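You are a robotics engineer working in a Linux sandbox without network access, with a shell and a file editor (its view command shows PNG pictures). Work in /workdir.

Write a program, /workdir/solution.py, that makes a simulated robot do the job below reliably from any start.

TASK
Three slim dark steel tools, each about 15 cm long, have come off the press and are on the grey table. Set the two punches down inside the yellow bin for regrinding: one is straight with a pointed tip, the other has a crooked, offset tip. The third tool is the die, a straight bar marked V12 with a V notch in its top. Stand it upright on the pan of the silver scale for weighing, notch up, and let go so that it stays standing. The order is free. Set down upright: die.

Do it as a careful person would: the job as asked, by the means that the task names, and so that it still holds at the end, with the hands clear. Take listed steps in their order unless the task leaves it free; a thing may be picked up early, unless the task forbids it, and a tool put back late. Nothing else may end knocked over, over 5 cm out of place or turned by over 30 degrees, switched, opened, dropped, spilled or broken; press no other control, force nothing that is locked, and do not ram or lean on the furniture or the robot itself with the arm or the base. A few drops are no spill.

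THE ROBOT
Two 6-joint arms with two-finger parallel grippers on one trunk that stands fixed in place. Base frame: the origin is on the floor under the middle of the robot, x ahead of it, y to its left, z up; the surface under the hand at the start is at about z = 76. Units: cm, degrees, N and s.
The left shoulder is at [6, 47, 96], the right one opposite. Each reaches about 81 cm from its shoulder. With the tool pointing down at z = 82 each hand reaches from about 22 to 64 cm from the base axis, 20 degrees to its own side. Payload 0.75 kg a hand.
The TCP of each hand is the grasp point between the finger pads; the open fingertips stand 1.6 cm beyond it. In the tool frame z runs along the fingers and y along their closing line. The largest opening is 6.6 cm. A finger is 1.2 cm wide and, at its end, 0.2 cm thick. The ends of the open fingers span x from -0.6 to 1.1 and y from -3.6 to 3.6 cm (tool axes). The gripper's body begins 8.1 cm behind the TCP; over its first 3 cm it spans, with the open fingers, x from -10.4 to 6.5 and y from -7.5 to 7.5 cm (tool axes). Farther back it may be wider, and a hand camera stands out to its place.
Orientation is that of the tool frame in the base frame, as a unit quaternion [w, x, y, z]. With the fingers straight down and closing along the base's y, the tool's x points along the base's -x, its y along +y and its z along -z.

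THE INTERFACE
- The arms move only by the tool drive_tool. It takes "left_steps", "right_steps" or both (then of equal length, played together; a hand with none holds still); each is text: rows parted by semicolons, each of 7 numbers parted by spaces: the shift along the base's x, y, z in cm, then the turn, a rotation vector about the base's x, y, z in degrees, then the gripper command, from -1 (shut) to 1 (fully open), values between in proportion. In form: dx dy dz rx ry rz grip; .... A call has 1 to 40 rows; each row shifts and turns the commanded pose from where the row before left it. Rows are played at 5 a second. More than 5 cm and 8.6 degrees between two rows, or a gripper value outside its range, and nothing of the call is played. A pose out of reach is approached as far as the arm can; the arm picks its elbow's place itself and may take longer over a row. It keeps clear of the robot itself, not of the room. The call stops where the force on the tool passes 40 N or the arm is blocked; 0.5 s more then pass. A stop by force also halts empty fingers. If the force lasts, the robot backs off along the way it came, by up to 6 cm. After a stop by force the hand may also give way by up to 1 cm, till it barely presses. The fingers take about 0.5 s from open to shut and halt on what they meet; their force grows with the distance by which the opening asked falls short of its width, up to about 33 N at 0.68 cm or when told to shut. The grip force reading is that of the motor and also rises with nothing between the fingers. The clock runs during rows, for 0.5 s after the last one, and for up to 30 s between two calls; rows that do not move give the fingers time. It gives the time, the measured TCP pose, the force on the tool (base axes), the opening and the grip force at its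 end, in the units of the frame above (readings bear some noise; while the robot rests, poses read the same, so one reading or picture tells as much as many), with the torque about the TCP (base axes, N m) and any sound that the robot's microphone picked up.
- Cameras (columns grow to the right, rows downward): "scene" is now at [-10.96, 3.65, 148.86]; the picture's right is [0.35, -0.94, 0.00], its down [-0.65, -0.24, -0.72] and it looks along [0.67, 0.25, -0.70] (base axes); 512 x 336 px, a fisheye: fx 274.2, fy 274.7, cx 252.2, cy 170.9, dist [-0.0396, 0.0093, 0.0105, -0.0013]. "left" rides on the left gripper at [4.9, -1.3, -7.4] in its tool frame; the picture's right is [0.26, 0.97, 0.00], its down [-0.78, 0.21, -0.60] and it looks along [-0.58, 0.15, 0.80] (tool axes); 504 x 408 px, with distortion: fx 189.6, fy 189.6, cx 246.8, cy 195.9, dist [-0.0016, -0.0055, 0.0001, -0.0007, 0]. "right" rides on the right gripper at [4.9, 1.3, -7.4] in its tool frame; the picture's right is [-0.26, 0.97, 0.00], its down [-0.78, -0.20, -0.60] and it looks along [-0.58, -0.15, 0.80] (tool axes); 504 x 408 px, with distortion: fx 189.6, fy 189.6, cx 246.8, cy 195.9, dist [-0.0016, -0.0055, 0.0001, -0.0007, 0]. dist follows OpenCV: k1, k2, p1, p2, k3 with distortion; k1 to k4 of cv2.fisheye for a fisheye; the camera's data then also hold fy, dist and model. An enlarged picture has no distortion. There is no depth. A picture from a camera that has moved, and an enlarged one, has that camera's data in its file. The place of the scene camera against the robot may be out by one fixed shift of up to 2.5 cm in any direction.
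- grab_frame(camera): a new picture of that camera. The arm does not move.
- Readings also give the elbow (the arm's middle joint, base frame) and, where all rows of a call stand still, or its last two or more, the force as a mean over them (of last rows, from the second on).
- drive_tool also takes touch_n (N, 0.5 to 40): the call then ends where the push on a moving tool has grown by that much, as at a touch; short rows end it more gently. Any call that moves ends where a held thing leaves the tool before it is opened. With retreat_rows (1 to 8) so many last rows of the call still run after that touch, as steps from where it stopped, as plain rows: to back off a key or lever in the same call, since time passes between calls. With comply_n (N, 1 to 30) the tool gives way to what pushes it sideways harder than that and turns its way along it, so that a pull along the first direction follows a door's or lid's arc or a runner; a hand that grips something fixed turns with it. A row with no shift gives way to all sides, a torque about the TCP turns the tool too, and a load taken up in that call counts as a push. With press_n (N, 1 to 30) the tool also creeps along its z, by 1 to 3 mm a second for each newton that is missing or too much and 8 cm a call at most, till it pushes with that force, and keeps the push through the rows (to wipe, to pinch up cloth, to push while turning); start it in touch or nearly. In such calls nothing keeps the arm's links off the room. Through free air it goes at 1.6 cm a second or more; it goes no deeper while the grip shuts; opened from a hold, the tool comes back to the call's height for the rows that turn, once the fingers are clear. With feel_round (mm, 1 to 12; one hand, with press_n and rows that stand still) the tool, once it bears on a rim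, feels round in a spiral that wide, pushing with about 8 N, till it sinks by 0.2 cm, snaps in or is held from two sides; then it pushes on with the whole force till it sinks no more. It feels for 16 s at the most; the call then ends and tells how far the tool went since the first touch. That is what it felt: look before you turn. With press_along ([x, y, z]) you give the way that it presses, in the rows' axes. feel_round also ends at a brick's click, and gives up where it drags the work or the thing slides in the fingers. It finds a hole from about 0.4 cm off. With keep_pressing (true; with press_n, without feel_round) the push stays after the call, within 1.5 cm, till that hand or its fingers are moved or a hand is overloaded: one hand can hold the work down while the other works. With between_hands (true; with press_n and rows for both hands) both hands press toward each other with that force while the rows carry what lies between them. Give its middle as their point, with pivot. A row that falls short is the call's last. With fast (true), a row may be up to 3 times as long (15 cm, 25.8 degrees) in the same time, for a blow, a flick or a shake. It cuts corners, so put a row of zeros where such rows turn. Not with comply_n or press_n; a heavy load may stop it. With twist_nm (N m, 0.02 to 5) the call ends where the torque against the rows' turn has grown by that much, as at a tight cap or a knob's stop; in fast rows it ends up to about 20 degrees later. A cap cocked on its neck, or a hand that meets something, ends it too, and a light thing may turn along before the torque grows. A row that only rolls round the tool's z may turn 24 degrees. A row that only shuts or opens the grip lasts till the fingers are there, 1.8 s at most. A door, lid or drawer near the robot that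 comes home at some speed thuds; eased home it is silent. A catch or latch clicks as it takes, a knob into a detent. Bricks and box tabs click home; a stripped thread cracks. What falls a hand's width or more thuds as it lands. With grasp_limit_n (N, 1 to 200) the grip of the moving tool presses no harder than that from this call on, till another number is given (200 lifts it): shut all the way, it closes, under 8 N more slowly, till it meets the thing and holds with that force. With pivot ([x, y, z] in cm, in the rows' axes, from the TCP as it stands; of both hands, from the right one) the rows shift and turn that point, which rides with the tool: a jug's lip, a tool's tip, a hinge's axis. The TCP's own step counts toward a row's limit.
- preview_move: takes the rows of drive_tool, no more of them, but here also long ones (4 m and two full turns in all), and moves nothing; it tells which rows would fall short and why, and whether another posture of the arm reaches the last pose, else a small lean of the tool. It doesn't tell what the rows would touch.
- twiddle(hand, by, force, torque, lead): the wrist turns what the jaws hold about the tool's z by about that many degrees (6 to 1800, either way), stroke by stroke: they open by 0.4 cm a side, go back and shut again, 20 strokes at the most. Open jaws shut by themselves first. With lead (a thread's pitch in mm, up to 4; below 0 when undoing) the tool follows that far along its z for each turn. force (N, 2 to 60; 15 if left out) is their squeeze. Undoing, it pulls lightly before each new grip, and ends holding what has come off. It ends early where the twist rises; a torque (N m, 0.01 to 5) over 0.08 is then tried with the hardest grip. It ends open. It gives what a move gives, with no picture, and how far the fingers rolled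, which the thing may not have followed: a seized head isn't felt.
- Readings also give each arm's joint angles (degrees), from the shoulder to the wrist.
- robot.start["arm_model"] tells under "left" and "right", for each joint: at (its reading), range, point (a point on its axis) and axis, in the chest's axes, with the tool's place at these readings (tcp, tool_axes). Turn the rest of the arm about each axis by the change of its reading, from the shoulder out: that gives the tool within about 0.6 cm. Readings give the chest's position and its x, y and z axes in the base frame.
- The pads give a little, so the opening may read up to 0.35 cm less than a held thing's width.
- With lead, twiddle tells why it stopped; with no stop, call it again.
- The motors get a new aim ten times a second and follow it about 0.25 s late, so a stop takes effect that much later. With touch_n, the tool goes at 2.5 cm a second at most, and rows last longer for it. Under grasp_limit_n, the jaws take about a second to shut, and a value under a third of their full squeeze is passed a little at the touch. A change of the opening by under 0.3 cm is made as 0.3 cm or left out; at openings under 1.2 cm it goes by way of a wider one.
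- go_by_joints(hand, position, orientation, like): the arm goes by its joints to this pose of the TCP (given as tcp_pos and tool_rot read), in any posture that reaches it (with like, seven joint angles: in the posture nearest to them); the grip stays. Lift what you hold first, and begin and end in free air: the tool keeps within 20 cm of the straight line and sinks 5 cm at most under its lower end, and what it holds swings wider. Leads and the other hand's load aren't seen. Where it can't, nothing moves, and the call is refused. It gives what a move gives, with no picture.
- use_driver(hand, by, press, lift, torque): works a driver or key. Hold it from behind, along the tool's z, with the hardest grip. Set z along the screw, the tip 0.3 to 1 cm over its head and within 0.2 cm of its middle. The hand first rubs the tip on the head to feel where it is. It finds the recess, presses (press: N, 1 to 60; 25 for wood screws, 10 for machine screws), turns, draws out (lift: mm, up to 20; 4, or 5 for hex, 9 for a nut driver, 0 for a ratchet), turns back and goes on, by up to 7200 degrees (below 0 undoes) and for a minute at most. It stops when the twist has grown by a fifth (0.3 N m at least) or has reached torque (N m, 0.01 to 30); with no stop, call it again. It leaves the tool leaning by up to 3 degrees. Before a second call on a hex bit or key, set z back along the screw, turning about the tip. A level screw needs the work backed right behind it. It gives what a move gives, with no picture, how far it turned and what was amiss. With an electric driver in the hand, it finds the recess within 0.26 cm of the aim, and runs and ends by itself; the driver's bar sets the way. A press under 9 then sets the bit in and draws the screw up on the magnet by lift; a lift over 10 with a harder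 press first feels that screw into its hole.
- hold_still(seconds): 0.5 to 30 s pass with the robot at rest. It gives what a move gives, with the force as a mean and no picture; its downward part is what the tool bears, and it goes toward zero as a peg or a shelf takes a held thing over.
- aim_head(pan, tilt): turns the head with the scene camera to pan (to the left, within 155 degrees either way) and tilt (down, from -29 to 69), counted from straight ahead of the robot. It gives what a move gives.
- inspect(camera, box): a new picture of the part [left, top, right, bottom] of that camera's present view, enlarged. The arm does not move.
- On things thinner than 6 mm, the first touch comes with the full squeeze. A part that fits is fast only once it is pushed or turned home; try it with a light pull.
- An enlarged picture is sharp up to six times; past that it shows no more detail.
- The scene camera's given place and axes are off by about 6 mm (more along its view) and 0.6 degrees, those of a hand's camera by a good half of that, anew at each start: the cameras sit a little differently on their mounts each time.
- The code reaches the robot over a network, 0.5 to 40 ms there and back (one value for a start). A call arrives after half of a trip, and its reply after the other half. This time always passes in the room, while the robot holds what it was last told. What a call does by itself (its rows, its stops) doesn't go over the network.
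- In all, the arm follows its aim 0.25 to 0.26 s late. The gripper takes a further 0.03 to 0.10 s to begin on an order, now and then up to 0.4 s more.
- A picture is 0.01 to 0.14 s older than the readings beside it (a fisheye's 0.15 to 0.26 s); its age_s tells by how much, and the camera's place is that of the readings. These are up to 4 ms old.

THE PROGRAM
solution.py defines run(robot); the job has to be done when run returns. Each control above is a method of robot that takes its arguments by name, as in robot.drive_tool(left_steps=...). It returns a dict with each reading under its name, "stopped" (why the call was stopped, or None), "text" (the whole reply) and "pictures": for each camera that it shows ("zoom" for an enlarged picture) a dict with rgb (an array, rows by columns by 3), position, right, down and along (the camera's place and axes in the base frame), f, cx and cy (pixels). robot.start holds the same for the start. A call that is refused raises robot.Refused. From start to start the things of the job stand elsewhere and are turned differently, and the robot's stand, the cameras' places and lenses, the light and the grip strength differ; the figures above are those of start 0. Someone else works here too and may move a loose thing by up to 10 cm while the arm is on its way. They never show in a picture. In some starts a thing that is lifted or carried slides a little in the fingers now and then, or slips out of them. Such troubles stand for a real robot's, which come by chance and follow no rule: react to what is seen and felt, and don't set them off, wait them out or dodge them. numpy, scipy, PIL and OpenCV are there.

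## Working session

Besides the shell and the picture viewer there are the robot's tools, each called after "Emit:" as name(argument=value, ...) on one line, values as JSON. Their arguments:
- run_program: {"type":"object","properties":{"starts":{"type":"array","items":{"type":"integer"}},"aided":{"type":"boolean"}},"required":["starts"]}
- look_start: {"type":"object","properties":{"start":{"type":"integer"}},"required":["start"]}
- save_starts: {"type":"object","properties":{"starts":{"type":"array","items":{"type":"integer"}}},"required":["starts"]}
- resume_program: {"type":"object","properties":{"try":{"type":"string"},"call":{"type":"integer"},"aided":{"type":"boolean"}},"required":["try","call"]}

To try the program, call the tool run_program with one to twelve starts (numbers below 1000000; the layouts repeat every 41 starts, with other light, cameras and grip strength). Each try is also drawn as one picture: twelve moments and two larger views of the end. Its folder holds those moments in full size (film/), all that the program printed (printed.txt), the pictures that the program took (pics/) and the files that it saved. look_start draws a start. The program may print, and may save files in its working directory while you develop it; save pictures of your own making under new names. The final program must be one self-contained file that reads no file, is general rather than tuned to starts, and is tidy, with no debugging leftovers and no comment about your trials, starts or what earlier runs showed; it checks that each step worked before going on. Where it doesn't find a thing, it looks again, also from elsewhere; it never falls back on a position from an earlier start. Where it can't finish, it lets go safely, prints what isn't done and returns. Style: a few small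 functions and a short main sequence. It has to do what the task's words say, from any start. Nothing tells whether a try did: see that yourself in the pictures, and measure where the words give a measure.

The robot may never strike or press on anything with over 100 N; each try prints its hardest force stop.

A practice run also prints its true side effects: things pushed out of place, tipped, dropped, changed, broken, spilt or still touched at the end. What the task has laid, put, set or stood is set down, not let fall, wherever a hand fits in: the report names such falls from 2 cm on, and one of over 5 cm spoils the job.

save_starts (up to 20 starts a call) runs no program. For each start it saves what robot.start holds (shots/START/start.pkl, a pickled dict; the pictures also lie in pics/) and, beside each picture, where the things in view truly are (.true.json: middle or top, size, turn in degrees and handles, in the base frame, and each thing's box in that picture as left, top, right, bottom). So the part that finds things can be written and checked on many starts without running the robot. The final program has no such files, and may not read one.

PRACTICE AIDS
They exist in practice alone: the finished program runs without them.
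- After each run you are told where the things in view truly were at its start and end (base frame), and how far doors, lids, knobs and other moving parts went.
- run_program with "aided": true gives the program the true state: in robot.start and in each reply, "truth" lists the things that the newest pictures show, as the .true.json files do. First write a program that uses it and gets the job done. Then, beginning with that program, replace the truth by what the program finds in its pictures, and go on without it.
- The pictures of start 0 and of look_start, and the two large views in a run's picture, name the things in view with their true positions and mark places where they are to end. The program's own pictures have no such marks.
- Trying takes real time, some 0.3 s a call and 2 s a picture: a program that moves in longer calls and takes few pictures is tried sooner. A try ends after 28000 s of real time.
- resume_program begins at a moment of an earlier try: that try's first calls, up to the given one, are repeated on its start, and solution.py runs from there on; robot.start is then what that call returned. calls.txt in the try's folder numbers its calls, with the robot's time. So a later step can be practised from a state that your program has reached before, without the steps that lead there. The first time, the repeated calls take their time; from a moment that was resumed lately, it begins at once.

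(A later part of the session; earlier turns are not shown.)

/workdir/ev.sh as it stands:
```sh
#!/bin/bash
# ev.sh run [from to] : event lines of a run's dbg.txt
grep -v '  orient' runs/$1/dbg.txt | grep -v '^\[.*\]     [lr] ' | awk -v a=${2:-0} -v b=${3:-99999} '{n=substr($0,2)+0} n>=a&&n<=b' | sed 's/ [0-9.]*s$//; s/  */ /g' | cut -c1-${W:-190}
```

```bash
cd /workdir; cat src/p5_cell.py; W=170 ./ev.sh 017_start37 | tail -60; ls runs/017_start37 | tr '\n' ' '
```

```text
# ---------------------------------------------------------------- finding things

RESTING = (2, 2, 0.01, 0.01, 0.01, 6)
LOOSE = (1.5, 1.5, 1.5, 8, 8, 8)
SEEN = 0.55
TILES = [(x, y, TABLE) for x in (34, 58) for y in (-36, -12, 12, 36)]


class Thing(Body):
    """`stances` are the ways it can rest; `holds` are points between parallel flanks, in its own frame."""

    def __init__(self, name, shape, stances, holds=()):
        super().__init__(None, RESTING, shape)
        self.name, self.stances, self.holds = name, stances, np.array(holds, float)

    @property
    def corners(self):
        return apply(self.pose, self.shape.corners)

    @property
    def middle(self):
        return apply(self.pose, self.shape.corners.mean(0))

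    @property
    def stands(self):
        return self.pose is not None and self.pose[2, 0] > 0.9


def spun(frame, most=180, step=5):
    """The pose turned about the vertical, step by step up to `most` degrees either way."""
    return [stepped(frame, [0, 0, 0, 0, 0, yaw]) for yaw in range(-most, most + 1, step)]


def candidates(thing, searches, half, cell, ground=None):
    """The trials worth fitting, best first, from sliding the start poses of each (view, starts) over the table."""
    found = [(score, guess, [view]) for view, starts in searches
             for score, guess in search(view, thing.shape, starts, half, cell) if score > 0
             if not ground or abs(apply(guess, thing.shape.corners)[:, 2].min() - ground(guess[:3, 3])[2]) < 1.5]
    found.sort(key=lambda each: -each[0])
    return [(guess, views) for score, guess, views in found if score >= 0.8 * found[0][0]]


class Cell:
    """The robot, its cameras and what they have shown."""

    def __init__(self, robot):
        self.robot = robot
        self.arms = self.left, self.right = Arm(robot, 'left'), Arm(robot, 'right')
        self.landmarks = self.bin, self.scale = Thing('bin', BIN, [np.eye(4)]), Thing('scale', SCALE, [np.eye(4)])
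        self.die = Thing('die', DIE, DIE_STANCES, [(5, 0, 0)])
        self.punches = [Thing('straight punch', STRAIGHT, STRAIGHT_STANCES, [(3.2, 0, 0), (-3.7, 0, 0)]),
                        Thing('offset punch', OFFSET, OFFSET_STANCES, [(3.3, 1, 0), (-3.7, -0.5, 0)])]
        self.covered = np.zeros((0, 3))
        robot.aim_head(pan=0, tilt=46)
        self.head_as_read = camera_pose(robot.grab_frame(camera='scene')['pictures']['scene'])
        self.head = Body(self.head_as_read, (1.2, 1.2, 1.2, 0.5, 0.5, 0.5))

    @property
    def pan(self):
        """The middle of the scale's pan."""
        return self.scale.pose[:3, 3] + (1.8, 0, PAN_HEIGHT)

    def other(self, arm):
        return self.left if arm is self.right else self.right

    def others(self, thing):
        """The other things whose places are known."""
        everything = *self.landmarks, self.die, *self.punches
        return [other for other in everything if other is not thing and other.pose is not None]

    def zoom(self, points=None, arm=None):
        """An enlarged picture that holds the points, or all the view, from that hand or else the scene camera."""
        camera = arm.side if arm else 'scene'
        lens = self.robot.start['pictures'][camera]
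        size = np.array(lens['rgb'].shape[1::-1])
        frame = [0, 0, *size]
        if points is not None:
            local = apply(inverse(arm.pose @ arm.mount if arm else self.head.pose), points)
            angle = np.arctan2(norm(local[:, :2]), local[:, 2])
            pixels = unit(local[:, :2]) * lens['f'] * (np.tan(angle) if arm else angle)[:, None]
            half = np.clip(np.ptp(pixels, axis=0).max() / 2 + 10, 43, 160)
            middle = np.clip((pixels.min(0) + pixels.max(0)) / 2 + (lens['cx'], lens['cy']), half, size - half)
            frame = [*(middle - half), *(middle + half)]
        return self.robot.inspect(camera=camera, box=[int(side) for side in frame])['pictures']['zoom']

    def scene_view(self, thing, picture=None):
        self.head.expected = pose(self.head.pose[:3, 3], turn_of(self.head_as_read))
        view = View(picture or self.zoom(thing.corners), self.head, self.head_as_read)
        return self.masked(view, thing, self.left.parts() + self.right.parts())

    def hand_view(self, thing, arm):
        if arm.picture is None:
            arm.picture = self.zoom(arm=arm)
        arm.expected = arm.read @ pose(turn=0.8 * arm.bias)
        return self.masked(View(arm.picture, arm, arm.read), thing, arm.parts()[:3] + self.other(arm).parts())

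    def masked(self, view, thing, parts):
        """Marks where those parts of the robot, and things in front, hide the thing."""
        eye = view.camera[:3, 3]
        for part in parts:
            if (apply(inverse(view.camera), part)[:, 2] > 1).any():
                outline = cv2.convexHull(np.float32(view.pixels(part)), returnPoints=False).ravel()
                view.paint(view.hidden, part[outline], 1)
        for other in self.others(thing):
            if other not in self.landmarks and (thing.pose is None or thing in self.landmarks):
                hides = np.ones(len(other.shape.faces), bool)
            elif thing.pose is not None:
                near, far = apply(inverse(other.pose), [eye, thing.middle])[:, None] - other.shape.middles
                hides = (near * other.shape.normals).sum(1) * (far * other.shape.normals).sum(1) < 0
            else:
                continue
            for face in compress(other.shape.faces, hides):
                view.paint(view.hidden, apply(other.pose, face), 1)
        view.hidden = cv2.dilate(view.hidden, cv2.getStructuringElement(cv2.MORPH_ELLIPSE, (11, 11)))
        return view

    def track(self, landmark):
        """Measures bin or scale with the scene camera, also if it has been moved; gives the sights of it."""
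        known = landmark.pose
        sights = best_fit(landmark, [(known, [self.scene_view(landmark)])], 8)
        if match(sights) < SEEN:
            wide = self.scene_view(landmark, self.zoom(landmark.middle + box((-22, 22), (-22, 22), (0,))))
            moved = best_fit(landmark, candidates(landmark, [(wide, spun(known, 60))], 12, 1.0), 12)
            if match(moved) > SEEN:
                return moved
            landmark.pose = landmark.expected = known
        return sights

    def orient(self, *arms):
        """Finds by bin and scale how the cameras truly stand; gives the sights that show this."""
        landmarks = [landmark for landmark in self.landmarks if landmark.pose is not None]
        sights = [sight for landmark in landmarks for sight in self.track(landmark)]
        if landmarks:
            for arm in arms:
                from_hand = [(self.hand_view(landmark, arm), landmark) for landmark in landmarks]
                align(arm, from_hand)
                sights += from_hand
            fit(sights, 8)
        return sights

    def ground(self, place):
        """The spot on which a thing at that place rests: on the table, on the scale or across the bin's rim."""
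        for landmark, half, height in ((self.scale, SCALE_HALF, PAN_HEIGHT), (self.bin, BIN_HALF, BIN_HEIGHT)):
            if landmark.pose is not None and (abs(apply(inverse(landmark.pose), place)[:2]) < half).all():
                return np.r_[place[:2], TABLE + height]
        return np.r_[place[:2], TABLE]

    def places(self):
        """Spots round which to search, so that table, scale and bin are covered."""
        return TILES + [self.ground(other.pose[:3, 3]) for other in self.landmarks if other.pose is not None]

    def search_for(self, thing, places, arms=()):
        """Searches round each (view, place) for the thing, stance by stance; a second camera checks what is found."""
        thing.pose, thing.doubt, most = None, RESTING, 20 if thing is self.scale else 180
        support, best = self.orient(*arms), (SEEN, None)
        for stance in thing.stances:
            searches = [(view, spun(pose(place) @ stance, most)) for view, place in places]
            trials = candidates(thing, searches, 13, 1.0 if thing in self.landmarks else 0.6, self.ground)
            for thing.pose, views in trials if arms else ():
                nearer = min(arms, key=lambda arm: norm(arm.pose[:3, 3] - thing.middle))
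                views.append(self.scene_view(thing) if views[0].carrier is nearer else self.hand_view(thing, nearer))
            if not trials:
                continue
            sights = best_fit(thing, trials, 10, support)
            if thing.stands:
                views = [view for view, _ in sights]
                sights = best_fit(thing, [(guess, views) for guess in spun(thing.pose, 80, 20)], 10, support)
            best = max(best, (max(match(sights), match(sights[:1]) - 0.1), thing.pose), key=lambda each: each[0])
            if best[0] > SEEN + 0.08:
                break
        thing.pose = thing.expected = best[1]
        return thing.pose is not None

    def survey(self, *things):
        """Looks everything over with the scene camera; a thing that it misses is left without a pose."""
        shots = [(self.zoom(place + box((-19, 19), (-19, 19), (0, 6))), place) for place in self.places()]
        for thing in things:
            thing.pose = None
            places = [(self.scene_view(thing, picture), place) for picture, place in shots]
            self.search_for(thing, places, () if thing in self.landmarks else self.arms)

    def scout(self, thing):
        """Seeks the thing with the hands' cameras, over one place after the other; tells if it is found."""
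        for place in sorted(self.places(), key=lambda place: place[1]):
            arm = self.left if place[1] > 0 else self.right
            self.other(arm).park()
            azimuth, distance, *_ = arm.polar(pose(place))
            height = max(TRAVEL_HEIGHT, place[2] + 20)
            arm.travel(arm.within_reach(arm.from_polar(azimuth, max(distance - 12, 26), height, 0, 10, 0)))
            if self.search_for(thing, [(self.hand_view(thing, arm), place)], [arm]):
                break
        arm.park()
        return thing.pose is not None

    def seek(self, thing):
        """Looks for a thing whose place is not known, first from afar; tells if it is found."""
        self.back_away()
        self.survey(thing)
        return thing.pose is not None or self.scout(thing)

    def back_away(self):
        """Brings the empty hands to where they are clear of everything and their cameras overlook the table."""
        for arm in (self.right, self.left):
            if arm.opening < RELEASE_OPENING:
                arm.grip(RELEASE_OPENING)
            arm.park(aside=25, heading=45)

    def look_at(self, thing, arm):
        """Measures a resting thing with the hand's camera, also if it has been moved; tells if it was seen."""
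        support, known, half, enough = self.orient(arm), thing.pose, 11, SEEN - 0.05
        from_afar = best_fit(thing, [(known, [self.scene_view(thing)])], 8)
        if match(from_afar) > SEEN:
            support, known, half, enough = support + from_afar, thing.pose, 3, SEEN - 0.17
        view = self.hand_view(thing, arm)
        trials = [(known, [view])] + candidates(thing, [(view, spun(known, 60))], half, 0.4)
        if match(best_fit(thing, trials, 14, support)) < enough:
            thing.pose = None
        return thing.pose is not None

    def look_at_load(self, arm, *helpers):
        """Measures how the held thing sits; it may have slid or swung between the fingers."""
        thing, held = arm.load, arm.held
        for helper in helpers:
            helper.picture = self.zoom(np.r_[self.scale.corners, thing.corners], helper)
        support = self.orient(arm, *helpers)
        thing.pose, thing.doubt = arm.pose @ held, LOOSE
        views = [self.hand_view(thing, each) for each in (arm, *helpers)] + [self.scene_view(thing)]
        swings = [arm.pose @ swung(held, angle) for angle in sorted(range(-60, 61, 12), key=abs)]
        slides = [thing.pose @ pose([shift, 0, 0]) for shift in (-2.4, -1.2, 1.2, 2.4)]
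        sights = best_fit(thing, [(guess, views) for guess in swings + slides], 16)
        fit(sights + support, 12)
        return match(sights)

    def look_in_bin(self, arm):
        """Notes which spots of the bin's floor are covered by steel; gives their area."""
        self.orient(arm)
        view = self.hand_view(self.bin, arm)
        spots = box(*(np.arange(1 - half, half - 0.9, 0.5) for half in BIN_HALF), (BIN_FLOOR + HALF_THICK,))
        pixels = view.pixels(apply(self.bin.pose, spots))[None]
        red, green, blue = sample(view.rgb, pixels)[0].T
        shown = sample(view.hidden, pixels, 1, cv2.INTER_NEAREST)[0] == 0
        yellow = red - blue
        self.covered = spots[shown & (yellow < 0.35 * np.median(yellow[shown]))]
        return 0.25 * len(self.covered)
[136 166.7] search_for True 0.76 die at [ 64.5 -15.8 85.3] az -28 lean 0.0 low 77.80 ax [-0. 0.] | TRUE [64.2, -15.0, 85.3] yaw 60.0 tilt 0 low 77.8
[136 166.7] >> pick left straight punch 
[143 187.7] look_at True 0.69 [0.69, 0.81] straight punch at [36.6 30.5 76.7] az 90 lean 90.0 low 76.00 | TRUE [36.0, 31.0, 76.7] yaw -90.0 tilt 90 low 76.0 [-0.1 -0.1 -0
[148 190.8] look_at True 0.70 [0.7, 0.78] straight punch at [36.8 31.3 76.7] az 90 lean 90.0 low 76.00 | TRUE [36.0, 31.0, 76.7] yaw -90.0 tilt 90 low 76.0 [-0. -0.2 0.2 
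[152 200.8] >> lay_in_bin left
[152 200.8] DROP on purpose
[153 205.0] !! TROUBLE the straight punch left the fingers
[153 205.0] >> punch_in_bin straight punch
[158 210.9] look_in_bin 0.0
[174 220.2] search_for True 0.47 straight punch at [39.1 30.6 76.7] az 59 lean 90.0 low 76.00 | TRUE [38.7, 31.0, 76.7] yaw -102.0 tilt 90 low 76.0
[174 220.2] >> pick left straight punch 
[181 243.8] look_at True 0.63 [0.63, 0.7] straight punch at [39.2 30.7 76.7] az 59 lean 90.0 low 76.00 | TRUE [38.7, 31.0, 76.7] yaw -102.0 tilt 90 low 76.0 [-0.1 -0.1 -0
[186 247.1] look_at True 0.65 [0.65, 0.77] straight punch at [39.4 31.2 76.7] az 59 lean 90.0 low 76.00 | TRUE [38.7, 31.0, 76.7] yaw -102.0 tilt 90 low 76.0 [-0. -0.2 0.
[190 257.7] !! TROUBLE the straight punch left the fingers
[190 257.7] >> punch_in_bin straight punch
[195 264.2] look_in_bin 0.0
[211 273.9] search_for True 0.46 straight punch at [38.8 30.7 76.7] az 58 lean 90.0 low 76.00 | TRUE [38.3, 31.2, 76.7] yaw -122.0 tilt 90 low 76.0
[211 273.9] >> pick left straight punch 
[218 299.2] look_at True 0.64 [0.64, 0.69] straight punch at [38.9 30.9 76.7] az 58 lean 90.0 low 76.00 | TRUE [38.3, 31.2, 76.7] yaw -122.0 tilt 90 low 76.0 [-0. -0.1 -0
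[223 302.1] look_at True 0.64 [0.64, 0.76] straight punch at [39.1 31.3 76.7] az 58 lean 90.0 low 76.00 | TRUE [38.3, 31.2, 76.7] yaw -122.0 tilt 90 low 76.0 [-0. -0.2 0.
[227 311.7] >> lay_in_bin left
[233 323.1] look_at_load 0.79 0.76 [0.69, 0.75] straight punch at [40.2 10.6 98.2] az -50 lean 48.9 low 92.46 | TRUE [40.2, 11.4, 98.2] yaw -56.0 tilt 131 low 92.4 [ 0.2 
[239 327.6] look_at_load 0.65 0.65 [0.69, 0.5] straight punch at [38.4 9.9 84.5] az -55 lean 56.7 low 79.61 | TRUE [38.8, 11.0, 84.6] yaw -56.0 tilt 123 low 79.7 [-0. 0.1
[244 333.3] look_at_load 0.70 0.58 [0.62, 0.64] straight punch at [37.9 10. 79. ] az -53 lean 74.4 low 76.14 | TRUE [38.1, 11.1, 79.3] yaw -53.0 tilt 106 low 76.4 [ 0.2 -
[244 333.3] >> let_go left 
[247 338.8] >> punch_in_bin straight punch
[252 344.9] look_in_bin 32.25
[252 344.9] >> pick left offset punch 
[258 362.4] look_at True 0.69 [0.69, 0.75] offset punch at [ 31. -15.4 76.8] az -87 lean 90.0 low 76.00 | TRUE [31.4, -14.2, 76.7] yaw -162.0 tilt 90 low 76.0 [ 0.1 -0.1 
[263 365.5] look_at True 0.78 [0.78, 0.69] offset punch at [ 31.4 -15.2 76.8] az -87 lean 90.0 low 76.00 | TRUE [31.4, -14.2, 76.7] yaw -162.0 tilt 90 low 76.0 [-0.1 -0.2
[267 375.0] >> lay_in_bin left
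[267 375.0] DROP on purpose
[268 379.9] !! TROUBLE the offset punch left the fingers
[268 379.9] >> punch_in_bin offset punch
[273 388.2] look_in_bin 32.5
[289 398.1] search_for True 0.69 offset punch at [ 31.8 -15. 76.7] az -84 lean 90.0 low 76.00 | TRUE [31.6, -14.0, 76.7] yaw 137.0 tilt 90 low 76.0
[289 398.1] >> pick left offset punch 
[296 431.0] look_at True 0.68 [0.68] offset punch at [ 31.7 -15.2 76.7] az -83 lean 90.0 low 76.00 | TRUE [31.6, -14.0, 76.7] yaw 137.0 tilt 90 low 76.0 [-0.3 -0.1 -0.8 4
[301 434.3] look_at True 0.77 [0.77] offset punch at [ 32.1 -14.7 76.8] az -82 lean 90.0 low 76.00 | TRUE [31.6, -14.0, 76.7] yaw 137.0 tilt 90 low 76.0 [-0. -0. -0.9 4.3
[305 443.7] >> lay_in_bin left
[312 458.8] look_at_load 0.56 0.53 [0.45, 0.56] offset punch at [40.1 8.2 98. ] az 162 lean 40.5 low 91.81 | TRUE [40.1, 8.8, 97.1] yaw 159.0 tilt 136 low 91.1 [ 0.4 0. 1
[318 464.1] look_at_load 0.59 0.47 [0.63, 0.47] offset punch at [36.8 8.8 84.3] az 162 lean 52.9 low 79.17 | TRUE [37.1, 9.5, 84.2] yaw 165.0 tilt 126 low 79.2 [ 0.1 0. -
[323 469.7] look_at_load 0.70 0.58 [0.65, 0.59] offset punch at [38.2 7.6 79.6] az 161 lean 73.5 low 76.72 | TRUE [38.7, 8.4, 79.4] yaw 157.0 tilt 107 low 76.4 [-0. -0. 0
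[323 469.7] >> let_go left 
[326 475.8] >> punch_in_bin offset punch
[331 485.5] look_in_bin 35.25
[347 495.1] search_for False 0.40 offset punch none
[364 529.5] search_for False 0.22 offset punch none
[380 537.3] search_for False 0.19 offset punch none
[387 545.7] search_for False 0.21 offset punch none
[403 552.6] search_for False 0.27 offset punch none
[407 560.5] search_for False 0.84 offset punch none
[423 574.5] search_for False 0.23 offset punch none
[428 581.2] search_for False 0.26 offset punch none
[440 587.7] search_for False 0.39 offset punch none
[456 595.9] search_for False 0.31 offset punch none
[472 604.0] search_for False 0.35 offset punch none
[473 611.7] >> die_on_pan die
[489 620.8] search_for True 0.79 die at [ 64.6 -16. 85.3] az 152 lean 0.0 low 77.80 ax [-0. 0.] | TRUE [64.2, -15.0, 85.3] yaw 60.0 tilt 0 low 77.8
[489 620.8] cpu 231.116412132
calls.txt dbg.txt film film.png log.pkl looks.pkl o027_orient.jpg o029_orient.jpg o031_orient.jpg o038_look_at.jpg o043_look_at.jpg o064_orient.jpg o072_look_at.jpg o077_look_at.jpg o086_look_at_load.jpg o094_look_at_load.jpg o105_look_at_load.jpg o111_look_at_load.jpg o117_look_at_load.jpg o136_orient.jpg o143_look_at.jpg o148_look_at.jpg o158_look_in_bin.jpg o174_orient.jpg o181_look_at.jpg o186_look_at.jpg o195_look_in_bin.jpg o211_orient.jpg o218_look_at.jpg o223_look_at.jpg o233_look_at_load.jpg o239_look_at_load.jpg o244_look_at_load.jpg o252_look_in_bin.jpg o258_look_at.jpg o263_look_at.jpg o273_look_in_bin.jpg o289_orient.jpg o296_look_at.jpg o301_look_at.jpg o312_look_at_load.jpg o318_look_at_load.jpg o323_look_at_load.jpg o331_look_in_bin.jpg o347_orient.jpg o489_orient.jpg pics printed.txt solution.py 
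```

```bash
cd /workdir; cat src/p1_geometry.py src/p2_shapes.py src/p3_vision.py
```

```text
from contextlib import suppress
from itertools import compress, product

import cv2
import numpy as np
from scipy.spatial import ConvexHull
from scipy.spatial.transform import Rotation

TABLE = 76.0
UP = np.array([0.0, 0.0, 1.0])


# ---------------------------------------------------------------- poses (4 x 4 matrices, cm and degrees)

def pose(at=(0, 0, 0), turn=(0, 0, 0)):
    """The pose at a place, turned by a rotation or a rotation vector. Stacks of either give a stack of poses."""
    matrix = (turn if isinstance(turn, Rotation) else Rotation.from_rotvec(turn, degrees=True)).as_matrix()
    out = np.zeros(np.broadcast_shapes(np.shape(at)[:-1], matrix.shape[:-2]) + (4, 4))
    out[..., :3, :3], out[..., :3, 3], out[..., 3, 3] = matrix, at, 1
    return out


def turn_of(frame):
    return Rotation.from_matrix(frame[..., :3, :3])


def apply(frame, points):
    shift = frame[:3, 3] if frame.ndim == 2 else frame[:, None, :3, 3]
    return np.asarray(points) @ frame[..., :3, :3].swapaxes(-1, -2) + shift


def inverse(frame):
    return np.linalg.inv(frame)


def step_between(start, end):
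    """Shift and rotation vector, in base axes, that take one pose to the other."""
    return np.r_[end[:3, 3] - start[:3, 3], (turn_of(end) * turn_of(start).inv()).as_rotvec(degrees=True)]


def stepped(frame, step):
    step = np.r_[step, np.zeros(6 - len(step))]
    return pose(frame[:3, 3] + step[:3], Rotation.from_rotvec(step[3:], degrees=True) * turn_of(frame))


def norm(vector):
    return np.linalg.norm(vector, axis=-1)


def unit(vector):
    return vector / np.maximum(norm(vector), 1e-9)[..., None]


def excess(value, limit):
    return np.maximum(value - limit, 0)


def bearing(vector):
    return np.degrees(np.arctan2(vector[..., 1], vector[..., 0]))


def box(xs, ys, zs):
    return np.array([(x, y, z) for x in xs for y in ys for z in zs], float)


# ---------------------------------------------------------------- shapes

class Shape:
    """Flat faces with points along their edges. `look` is 'dark', 'bright' or 'yellow' against the table."""

    def __init__(self, faces, look, spacing):
        self.faces = [np.array(face, float) for face in faces]
        self.look = look
        self.normals = np.array([unit(np.cross(f, np.roll(f, -1, 0)).sum(0)) for f in self.faces])
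        self.middles = np.array([face.mean(0) for face in self.faces])
        self.corners = np.unique(np.vstack(self.faces), axis=0)
        edges = {tuple(sorted((tuple(a), tuple(b)))) for f in self.faces for a, b in zip(f, np.roll(f, -1, 0))}
        points, tangents = [], []
        for a, b in np.array(sorted(edges)):
            count = round(norm(b - a) / spacing)
            points += [a + (b - a) * (i + 0.5) / count for i in range(count)]
            tangents += [unit(b - a)] * count
        self.points, self.tangents = np.array(points), np.array(tangents)


def prism(outline, low, high):
    """The faces of a counter-clockwise outline drawn out along z; the two caps come last."""
    sides = [[(*a, low), (*b, low), (*b, high), (*a, high)] for a, b in zip(outline, outline[1:] + outline[:1])]
    return sides + [[(*p, low) for p in outline[::-1]], [(*p, high) for p in outline]]


def mirrored(half):
    return [(x, -y) for x, y in half] + [(x, y) for x, y in half[::-1] if y]


def rounded_rectangle(half_length, half_width, radius):
    return [(np.sign(np.cos(mid)) * (half_length - radius) + radius * np.cos(mid + arc),
             np.sign(np.sin(mid)) * (half_width - radius) + radius * np.sin(mid + arc))
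            for mid in np.radians([45, 135, 225, 315]) for arc in np.radians([-45, -15, 15, 45])]


def bin_faces():
    """A stacking bin with its low front at +x; each wall is seen from both sides."""
    (x, y), cut = BIN_HALF, 0.35
    rim = [(x, y - 1.2), (x, y - cut), (x - cut, y), (cut - x, y), (-x, y - cut)]
    rim += [(a, -b) for a, b in rim[::-1]]
    foot = [(a - 0.2 * np.sign(a), b - 0.2 * np.sign(b), 0) for a, b in rim]
    faces = [[foot[i], foot[i + 1], (*rim[i + 1], BIN_HEIGHT), (*rim[i], BIN_HEIGHT)] for i in range(len(rim) - 1)]
    faces += [[foot[-1], foot[0], (*rim[0], BIN_FRONT), (*rim[-1], BIN_FRONT)], foot[::-1]]
    return faces + [face[::-1] for face in faces]


def on_edge(a, b):
    """The stance of a tool that rests on the line from a to b of its outline."""
    rolled = pose(turn=[90, 0, 0]) @ pose(turn=-bearing(np.subtract(b, a)) * UP)
    return pose(-apply(rolled, [*a, 0])[2] * UP) @ rolled


BIN_HALF, BIN_HEIGHT, BIN_FRONT, BIN_FLOOR = np.array([11.75, 7.5]), 12.5, 6.5, 0.4
SCALE_HALF, PAN_HEIGHT, HALF_THICK = np.array([11, 8.5]), 1.8, 0.75
# The tools' x runs from the tang to the tip or the notch, their z through the thickness.
STRAIGHT = Shape(prism(mirrored([(-7.8, 1), (-6.85, 1), (-6.85, .5), (-5, .5), (-5, 1.4), (-2.4, 1.4), (-2.05, 1.1),
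                                 (5.4, 1.1), (7.8, 0)]), -HALF_THICK, HALF_THICK), 'dark', 0.5)
OFFSET = Shape(prism([(-7.5, -1.2), (-7.1, -1.2), (-7.1, -1), (-5.25, -1), (-5.25, -1.9), (-.25, -1.9), (1.95, .1),
                      (4.55, .1), (7, -.85), (7.5, -.55), (4.75, 1.9), (.55, 1.9), (0, .9), (-5.25, .9), (-5.25, 0),
                      (-7.1, 0), (-7.1, .2), (-7.5, .2)], -HALF_THICK, HALF_THICK), 'dark', 0.5)
DIE = Shape(prism(mirrored([(-7.5, .65), (-5.5, .65), (-5.5, 2), (-2.5, 2), (-1.5, 1.7), (7.5, 1.7), (7.5, .6),
                            (6.9, 0)]), -HALF_THICK, HALF_THICK), 'dark', 0.5)
SCALE = Shape(prism(rounded_rectangle(*SCALE_HALF, 2.0), PAN_HEIGHT - 0.5, PAN_HEIGHT), 'bright', 0.7)
BIN = Shape(bin_faces(), 'yellow', 1.0)

FLAT, FLIPPED = pose([0, 0, HALF_THICK]), pose([0, 0, HALF_THICK], [180, 0, 0])
UPRIGHT = pose([0, 0, 7.5], [0, -90, 0])
STRAIGHT_STANCES = FLAT, on_edge((-2.4, -1.4), (5.4, -1.1))
OFFSET_STANCES = FLAT, FLIPPED, on_edge((.55, 1.9), (-5.25, .9)), on_edge((-5.25, -1.9), (-.25, -1.9))
DIE_STANCES = UPRIGHT, FLAT, on_edge((-2.5, -2), (7.5, -1.7))


# ---------------------------------------------------------------- fitting shapes to pictures

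HIDDEN = 9
FAVOUR = 0.05


class Body:
    """A pose that a fit may move away from where it is expected, within `doubt` (cm and degrees, base axes)."""

    def __init__(self, expected, doubt, shape=None):
        self.pose, self.expected, self.doubt, self.shape = expected, expected, doubt, shape


class View:
    """An enlarged picture, taken by a camera that rides on the body `carrier`."""

    def __init__(self, picture, carrier, carrier_as_read):
        self.f, self.centre = picture['f'], np.array([picture['cx'], picture['cy']])
        self.carrier, self.mount = carrier, inverse(carrier_as_read) @ camera_pose(picture)
        self.rgb = picture['rgb'].astype(np.float32)
        self.hidden = np.zeros(self.rgb.shape[:2], np.uint8)
        self.slopes, self.directions = {}, {}

    @property
    def camera(self):
        return self.carrier.pose @ self.mount

    def pixels(self, points):
        local = apply(inverse(self.camera), points)
        return local[..., :2] / np.maximum(local[..., 2:], 0.5) * self.f + self.centre

    def paint(self, canvas, points, value):
        corners = np.clip(self.pixels(points), -2e4, 2e4)
        cv2.fillPoly(canvas, [np.int32(corners * 16)], value, shift=4)

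    def slope(self, look, blur):
        """The gradient of the picture as that look shows in it, in contrast per blur length."""
        if (look, blur) not in self.slopes:
            red, green, blue = np.moveaxis(self.rgb, -1, 0)
            if look == 'yellow':
                image = np.clip(np.log((np.minimum(red, green * 1.2) + 12) / (blue + 12)), 0.15, 0.75)
            else:
                image = np.log((red + green + blue) / 3 + 15)
            image = cv2.GaussianBlur(image, (0, 0), blur)
            self.slopes[look, blur] = np.dstack(np.gradient(image)[::-1]) * np.float32(2.5 * blur)
        return self.slopes[look, blur]

    def direction(self, look, blur):
        """The same with strong edges held down, and none where the view is hidden."""
        if (look, blur) not in self.directions:
            slope = self.slope(look, blur) * (self.hidden == 0)[..., None]
            self.directions[look, blur] = slope / (norm(slope)[..., None] + np.float32(0.1))
        return self.directions[look, blur]


def camera_pose(picture):
    axes = np.transpose([picture['right'], picture['down'], picture['along']])
    return pose(picture['position'], Rotation.from_matrix(axes))


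def sample(image, pixels, outside=0, mode=cv2.INTER_LINEAR):
    return cv2.remap(image, np.float32(pixels), None, mode, borderValue=outside)


def visible_edges(view, shape, frame, masked=True):
    """Edge points that the view shows: places, picture normals toward the brighter side, and if that side is known."""
    eye = apply(inverse(frame), view.camera[:3, 3])
    facing = np.flatnonzero(((eye - shape.middles) * shape.normals).sum(1) > 0)
    tones = np.zeros(view.hidden.shape, np.int16)
    for i in sorted(facing, key=lambda i: (len(shape.faces[i]) > 4, -norm(eye - shape.middles[i]))):
        shiny = frame[2, :3] @ shape.normals[i] > 0.6
        view.paint(tones, apply(frame, shape.faces[i]), 2 if shape.look != 'dark' else 1 if shiny else -2)
    if masked:
        tones[view.hidden > 0] = HIDDEN
    points = apply(frame, shape.points)
    pixels = view.pixels(points)
    along = unit(view.pixels(points + 0.05 * shape.tangents @ frame[:3, :3].T) - pixels)
    normals = along[:, ::-1] * (1, -1)
    sides = pixels[:, None] + normals[:, None] * [[1.5], [-1.5]]
    ahead, behind = sample(tones, sides, HIDDEN, cv2.INTER_NEAREST).T
    seen = (ahead != behind) & (ahead != HIDDEN) & (behind != HIDDEN) & (apply(inverse(view.camera), points)[:, 2] > 2)
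    return points[seen], (normals * np.sign(ahead - behind)[:, None])[seen], (abs(ahead - behind) > 1)[seen]


def edge_offsets(view, body, reach):
    """For each visible edge point, how many pixels away the picture has that edge, and how clearly."""
    points, normals, signed = visible_edges(view, body.shape, body.pose)
    if not len(points):
        return points, normals, np.zeros(0), np.zeros(0)
    span = np.linspace(-1, 1, 21)
    probes = view.pixels(points)[:, None] + normals[:, None] * (span * reach)[:, None]
    blur = 1.2 if reach < 8 else 2.0
    contrast = (sample(view.slope(body.shape.look, blur), probes) * normals[:, None]).sum(-1)
    contrast = np.where(signed[:, None], np.maximum(contrast, 0), abs(contrast))
    contrast[sample(view.hidden, probes, 1, cv2.INTER_NEAREST) > 0] = 0
    best = np.clip(np.argmax(np.sqrt(contrast) * (1 - 0.5 * span ** 2), 1), 1, len(span) - 2)
    rows = np.arange(len(best))
    before, peak, after = (contrast[rows, best + i] for i in (-1, 0, 1))
    between = np.clip((after - before) / np.maximum(2 * (2 * peak - before - after), 1e-6), -1, 1)
    return points, normals, (span[best] + 0.1 * between) * reach, peak ** 2 / (peak ** 2 + 0.08 ** 2)


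def bodies_in(sights):
    return list(dict.fromkeys(body for view, thing in sights for body in (view.carrier, thing)))


def fit(sights, reach, bodies=None):
    """Moves the bodies, or all things and cameras, till the edges of each (view, thing) lie on those in the picture."""
    bodies = bodies or bodies_in(sights)
    inverse_doubt = 1 / np.concatenate([body.doubt for body in bodies])
    for reach in np.r_[np.geomspace(reach, 3, 9), 3, 3]:
        normal = np.diag(inverse_doubt ** 2)
        wish = np.concatenate([step_between(body.pose, body.expected) for body in bodies]) * inverse_doubt ** 2
        for view, thing in sights:
            points, normals, offsets, clarity = edge_offsets(view, thing, reach)
            local = apply(inverse(view.camera), points)
            pull = np.c_[normals, -(normals * local[:, :2]).sum(1) / local[:, 2]] * view.f / local[:, 2:]
            pull = pull @ view.camera[:3, :3].T
            rows = np.hstack([np.c_[pull, np.radians(np.cross(points - body.pose[:3, 3], pull))]
                              * ((body is thing) - (body is view.carrier)) for body in bodies])
            weights = clarity / (1 + (offsets / (0.3 * reach)) ** 2) / (0.5 * reach) ** 2
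            normal += rows.T @ (rows * weights[:, None])
            wish += rows.T @ (weights * offsets)
        damping = np.tile([1, 1, 1, 0.05, 0.05, 0.05], len(bodies)) * 0.3
        for body, step in zip(bodies, np.linalg.solve(normal + np.diag(damping), wish).reshape(-1, 6)):
            body.pose = stepped(body.pose, step)


def match(sights):
    """The share of the visible edges that the pictures confirm; a few edge points count for little."""
    confirmed, total = 0, 15
    for view, thing in sights:
        points, _, offsets, clarity = edge_offsets(view, thing, 4.0)
        slack = 1 + 0.06 * view.f / norm(points - view.camera[:3, 3])
        confirmed, total = confirmed + (clarity / (1 + (offsets / slack) ** 4)).sum(), total + len(points)
    return confirmed / total


def best_fit(thing, trials, reach, support=None):
    """Fits the thing from each (guess, views) and keeps the first fit or a clearly better one; gives its sights.

    With supporting sights of other things, the cameras are fitted along with it.
    """
    everything = bodies_in([(view, thing) for _, views in trials for view in views] + (support or []))
    before, outcomes = [body.pose for body in everything], []
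    for guess, views in trials:
        for body, frame in zip(everything, before):
            body.pose = frame
        thing.pose = thing.expected = guess
        sights = [(view, thing) for view in views]
        fit(sights + (support or []), reach, [thing] if support is None else None)
        outcomes.append((match(sights), sights, [body.pose for body in everything]))
    _, sights, after = max(outcomes, key=lambda outcome: outcome[0] + FAVOUR * (outcome is outcomes[0]))
    for body, frame in zip(everything, after):
        body.pose = frame
    thing.expected = thing.pose
    return sights


def agreement(view, shape, frame, moves, blur):
    """How well the picture shows the shape after each of the moves (base frame) from that pose."""
    points, normals, signed = visible_edges(view, shape, frame, masked=False)
    if len(points) < 15:
        return np.zeros(len(moves))
    keep = slice(None, None, 1 + len(points) // 80)
    to_camera = np.float32(inverse(view.camera) @ moves)[:, :3].reshape(-1, 4)
    local = (np.float32(np.insert(points[keep], 3, 1, axis=1)) @ to_camera.T).reshape(-1, len(moves), 3)
    pixels = local[..., :2] / np.maximum(local[..., 2:], 0.5) * view.f + np.float32(view.centre)
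    alike = np.einsum('psk,pk->ps', sample(view.direction(shape.look, blur), pixels), np.float32(normals[keep]))
    return np.where(signed[keep, None], alike, abs(alike)).mean(0)


def search(view, shape, starts, half, cell, count=3):
    """Slides each start pose over the table by up to `half`; gives the (score, pose) that the picture shows best."""
    axis = np.arange(-half, half + cell / 2, cell)
    shifts = box(axis, axis, (0,))
    blur = round(max(1.2, 0.4 * cell * view.f / norm(starts[0][:3, 3] - view.camera[:3, 3])), 1)
    scores = np.array([agreement(view, shape, start, pose(shifts), blur) for start in starts])
    found = []
    for _ in range(count):
        start, shift = np.unravel_index(scores.argmax(), scores.shape)
        found.append((scores.max(), stepped(starts[start], shifts[shift])))
        alike = [norm(step_between(other, starts[start])[3:]) < 25 for other in starts]
        scores[np.ix_(alike, norm(shifts - shifts[shift]) < 2.5)] = -1
    return found


def align(hand, sights):
    """Finds how a hand truly stands by what its camera shows: fits it from where it is and from the likeliest turns."""
    outcomes, guesses = [], [hand.pose]
    hand.pose, eye = hand.expected, sights[0][0].camera[:3, 3]
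    turns = box(*[np.arange(-7.5, 8, 1.5)] * 3)
    moves = pose(eye, turns) @ pose(-eye)
    scores = sum(agreement(view, thing.shape, thing.pose, inverse(moves), 2.5) for view, thing in sights)
    scores -= (norm(turns) / 40) ** 2
    for _ in range(3):
        guesses.append(moves[scores.argmax()] @ hand.expected)
        scores[norm(turns - turns[scores.argmax()]) < 3.5] = -1
    for hand.pose in guesses:
        fit(sights, 14, [hand])
        outcomes.append((match(sights) - (norm(step_between(hand.expected, hand.pose)[3:]) / 25) ** 2, hand.pose))
    hand.pose = max(outcomes, key=lambda outcome: outcome[0])[1]
```

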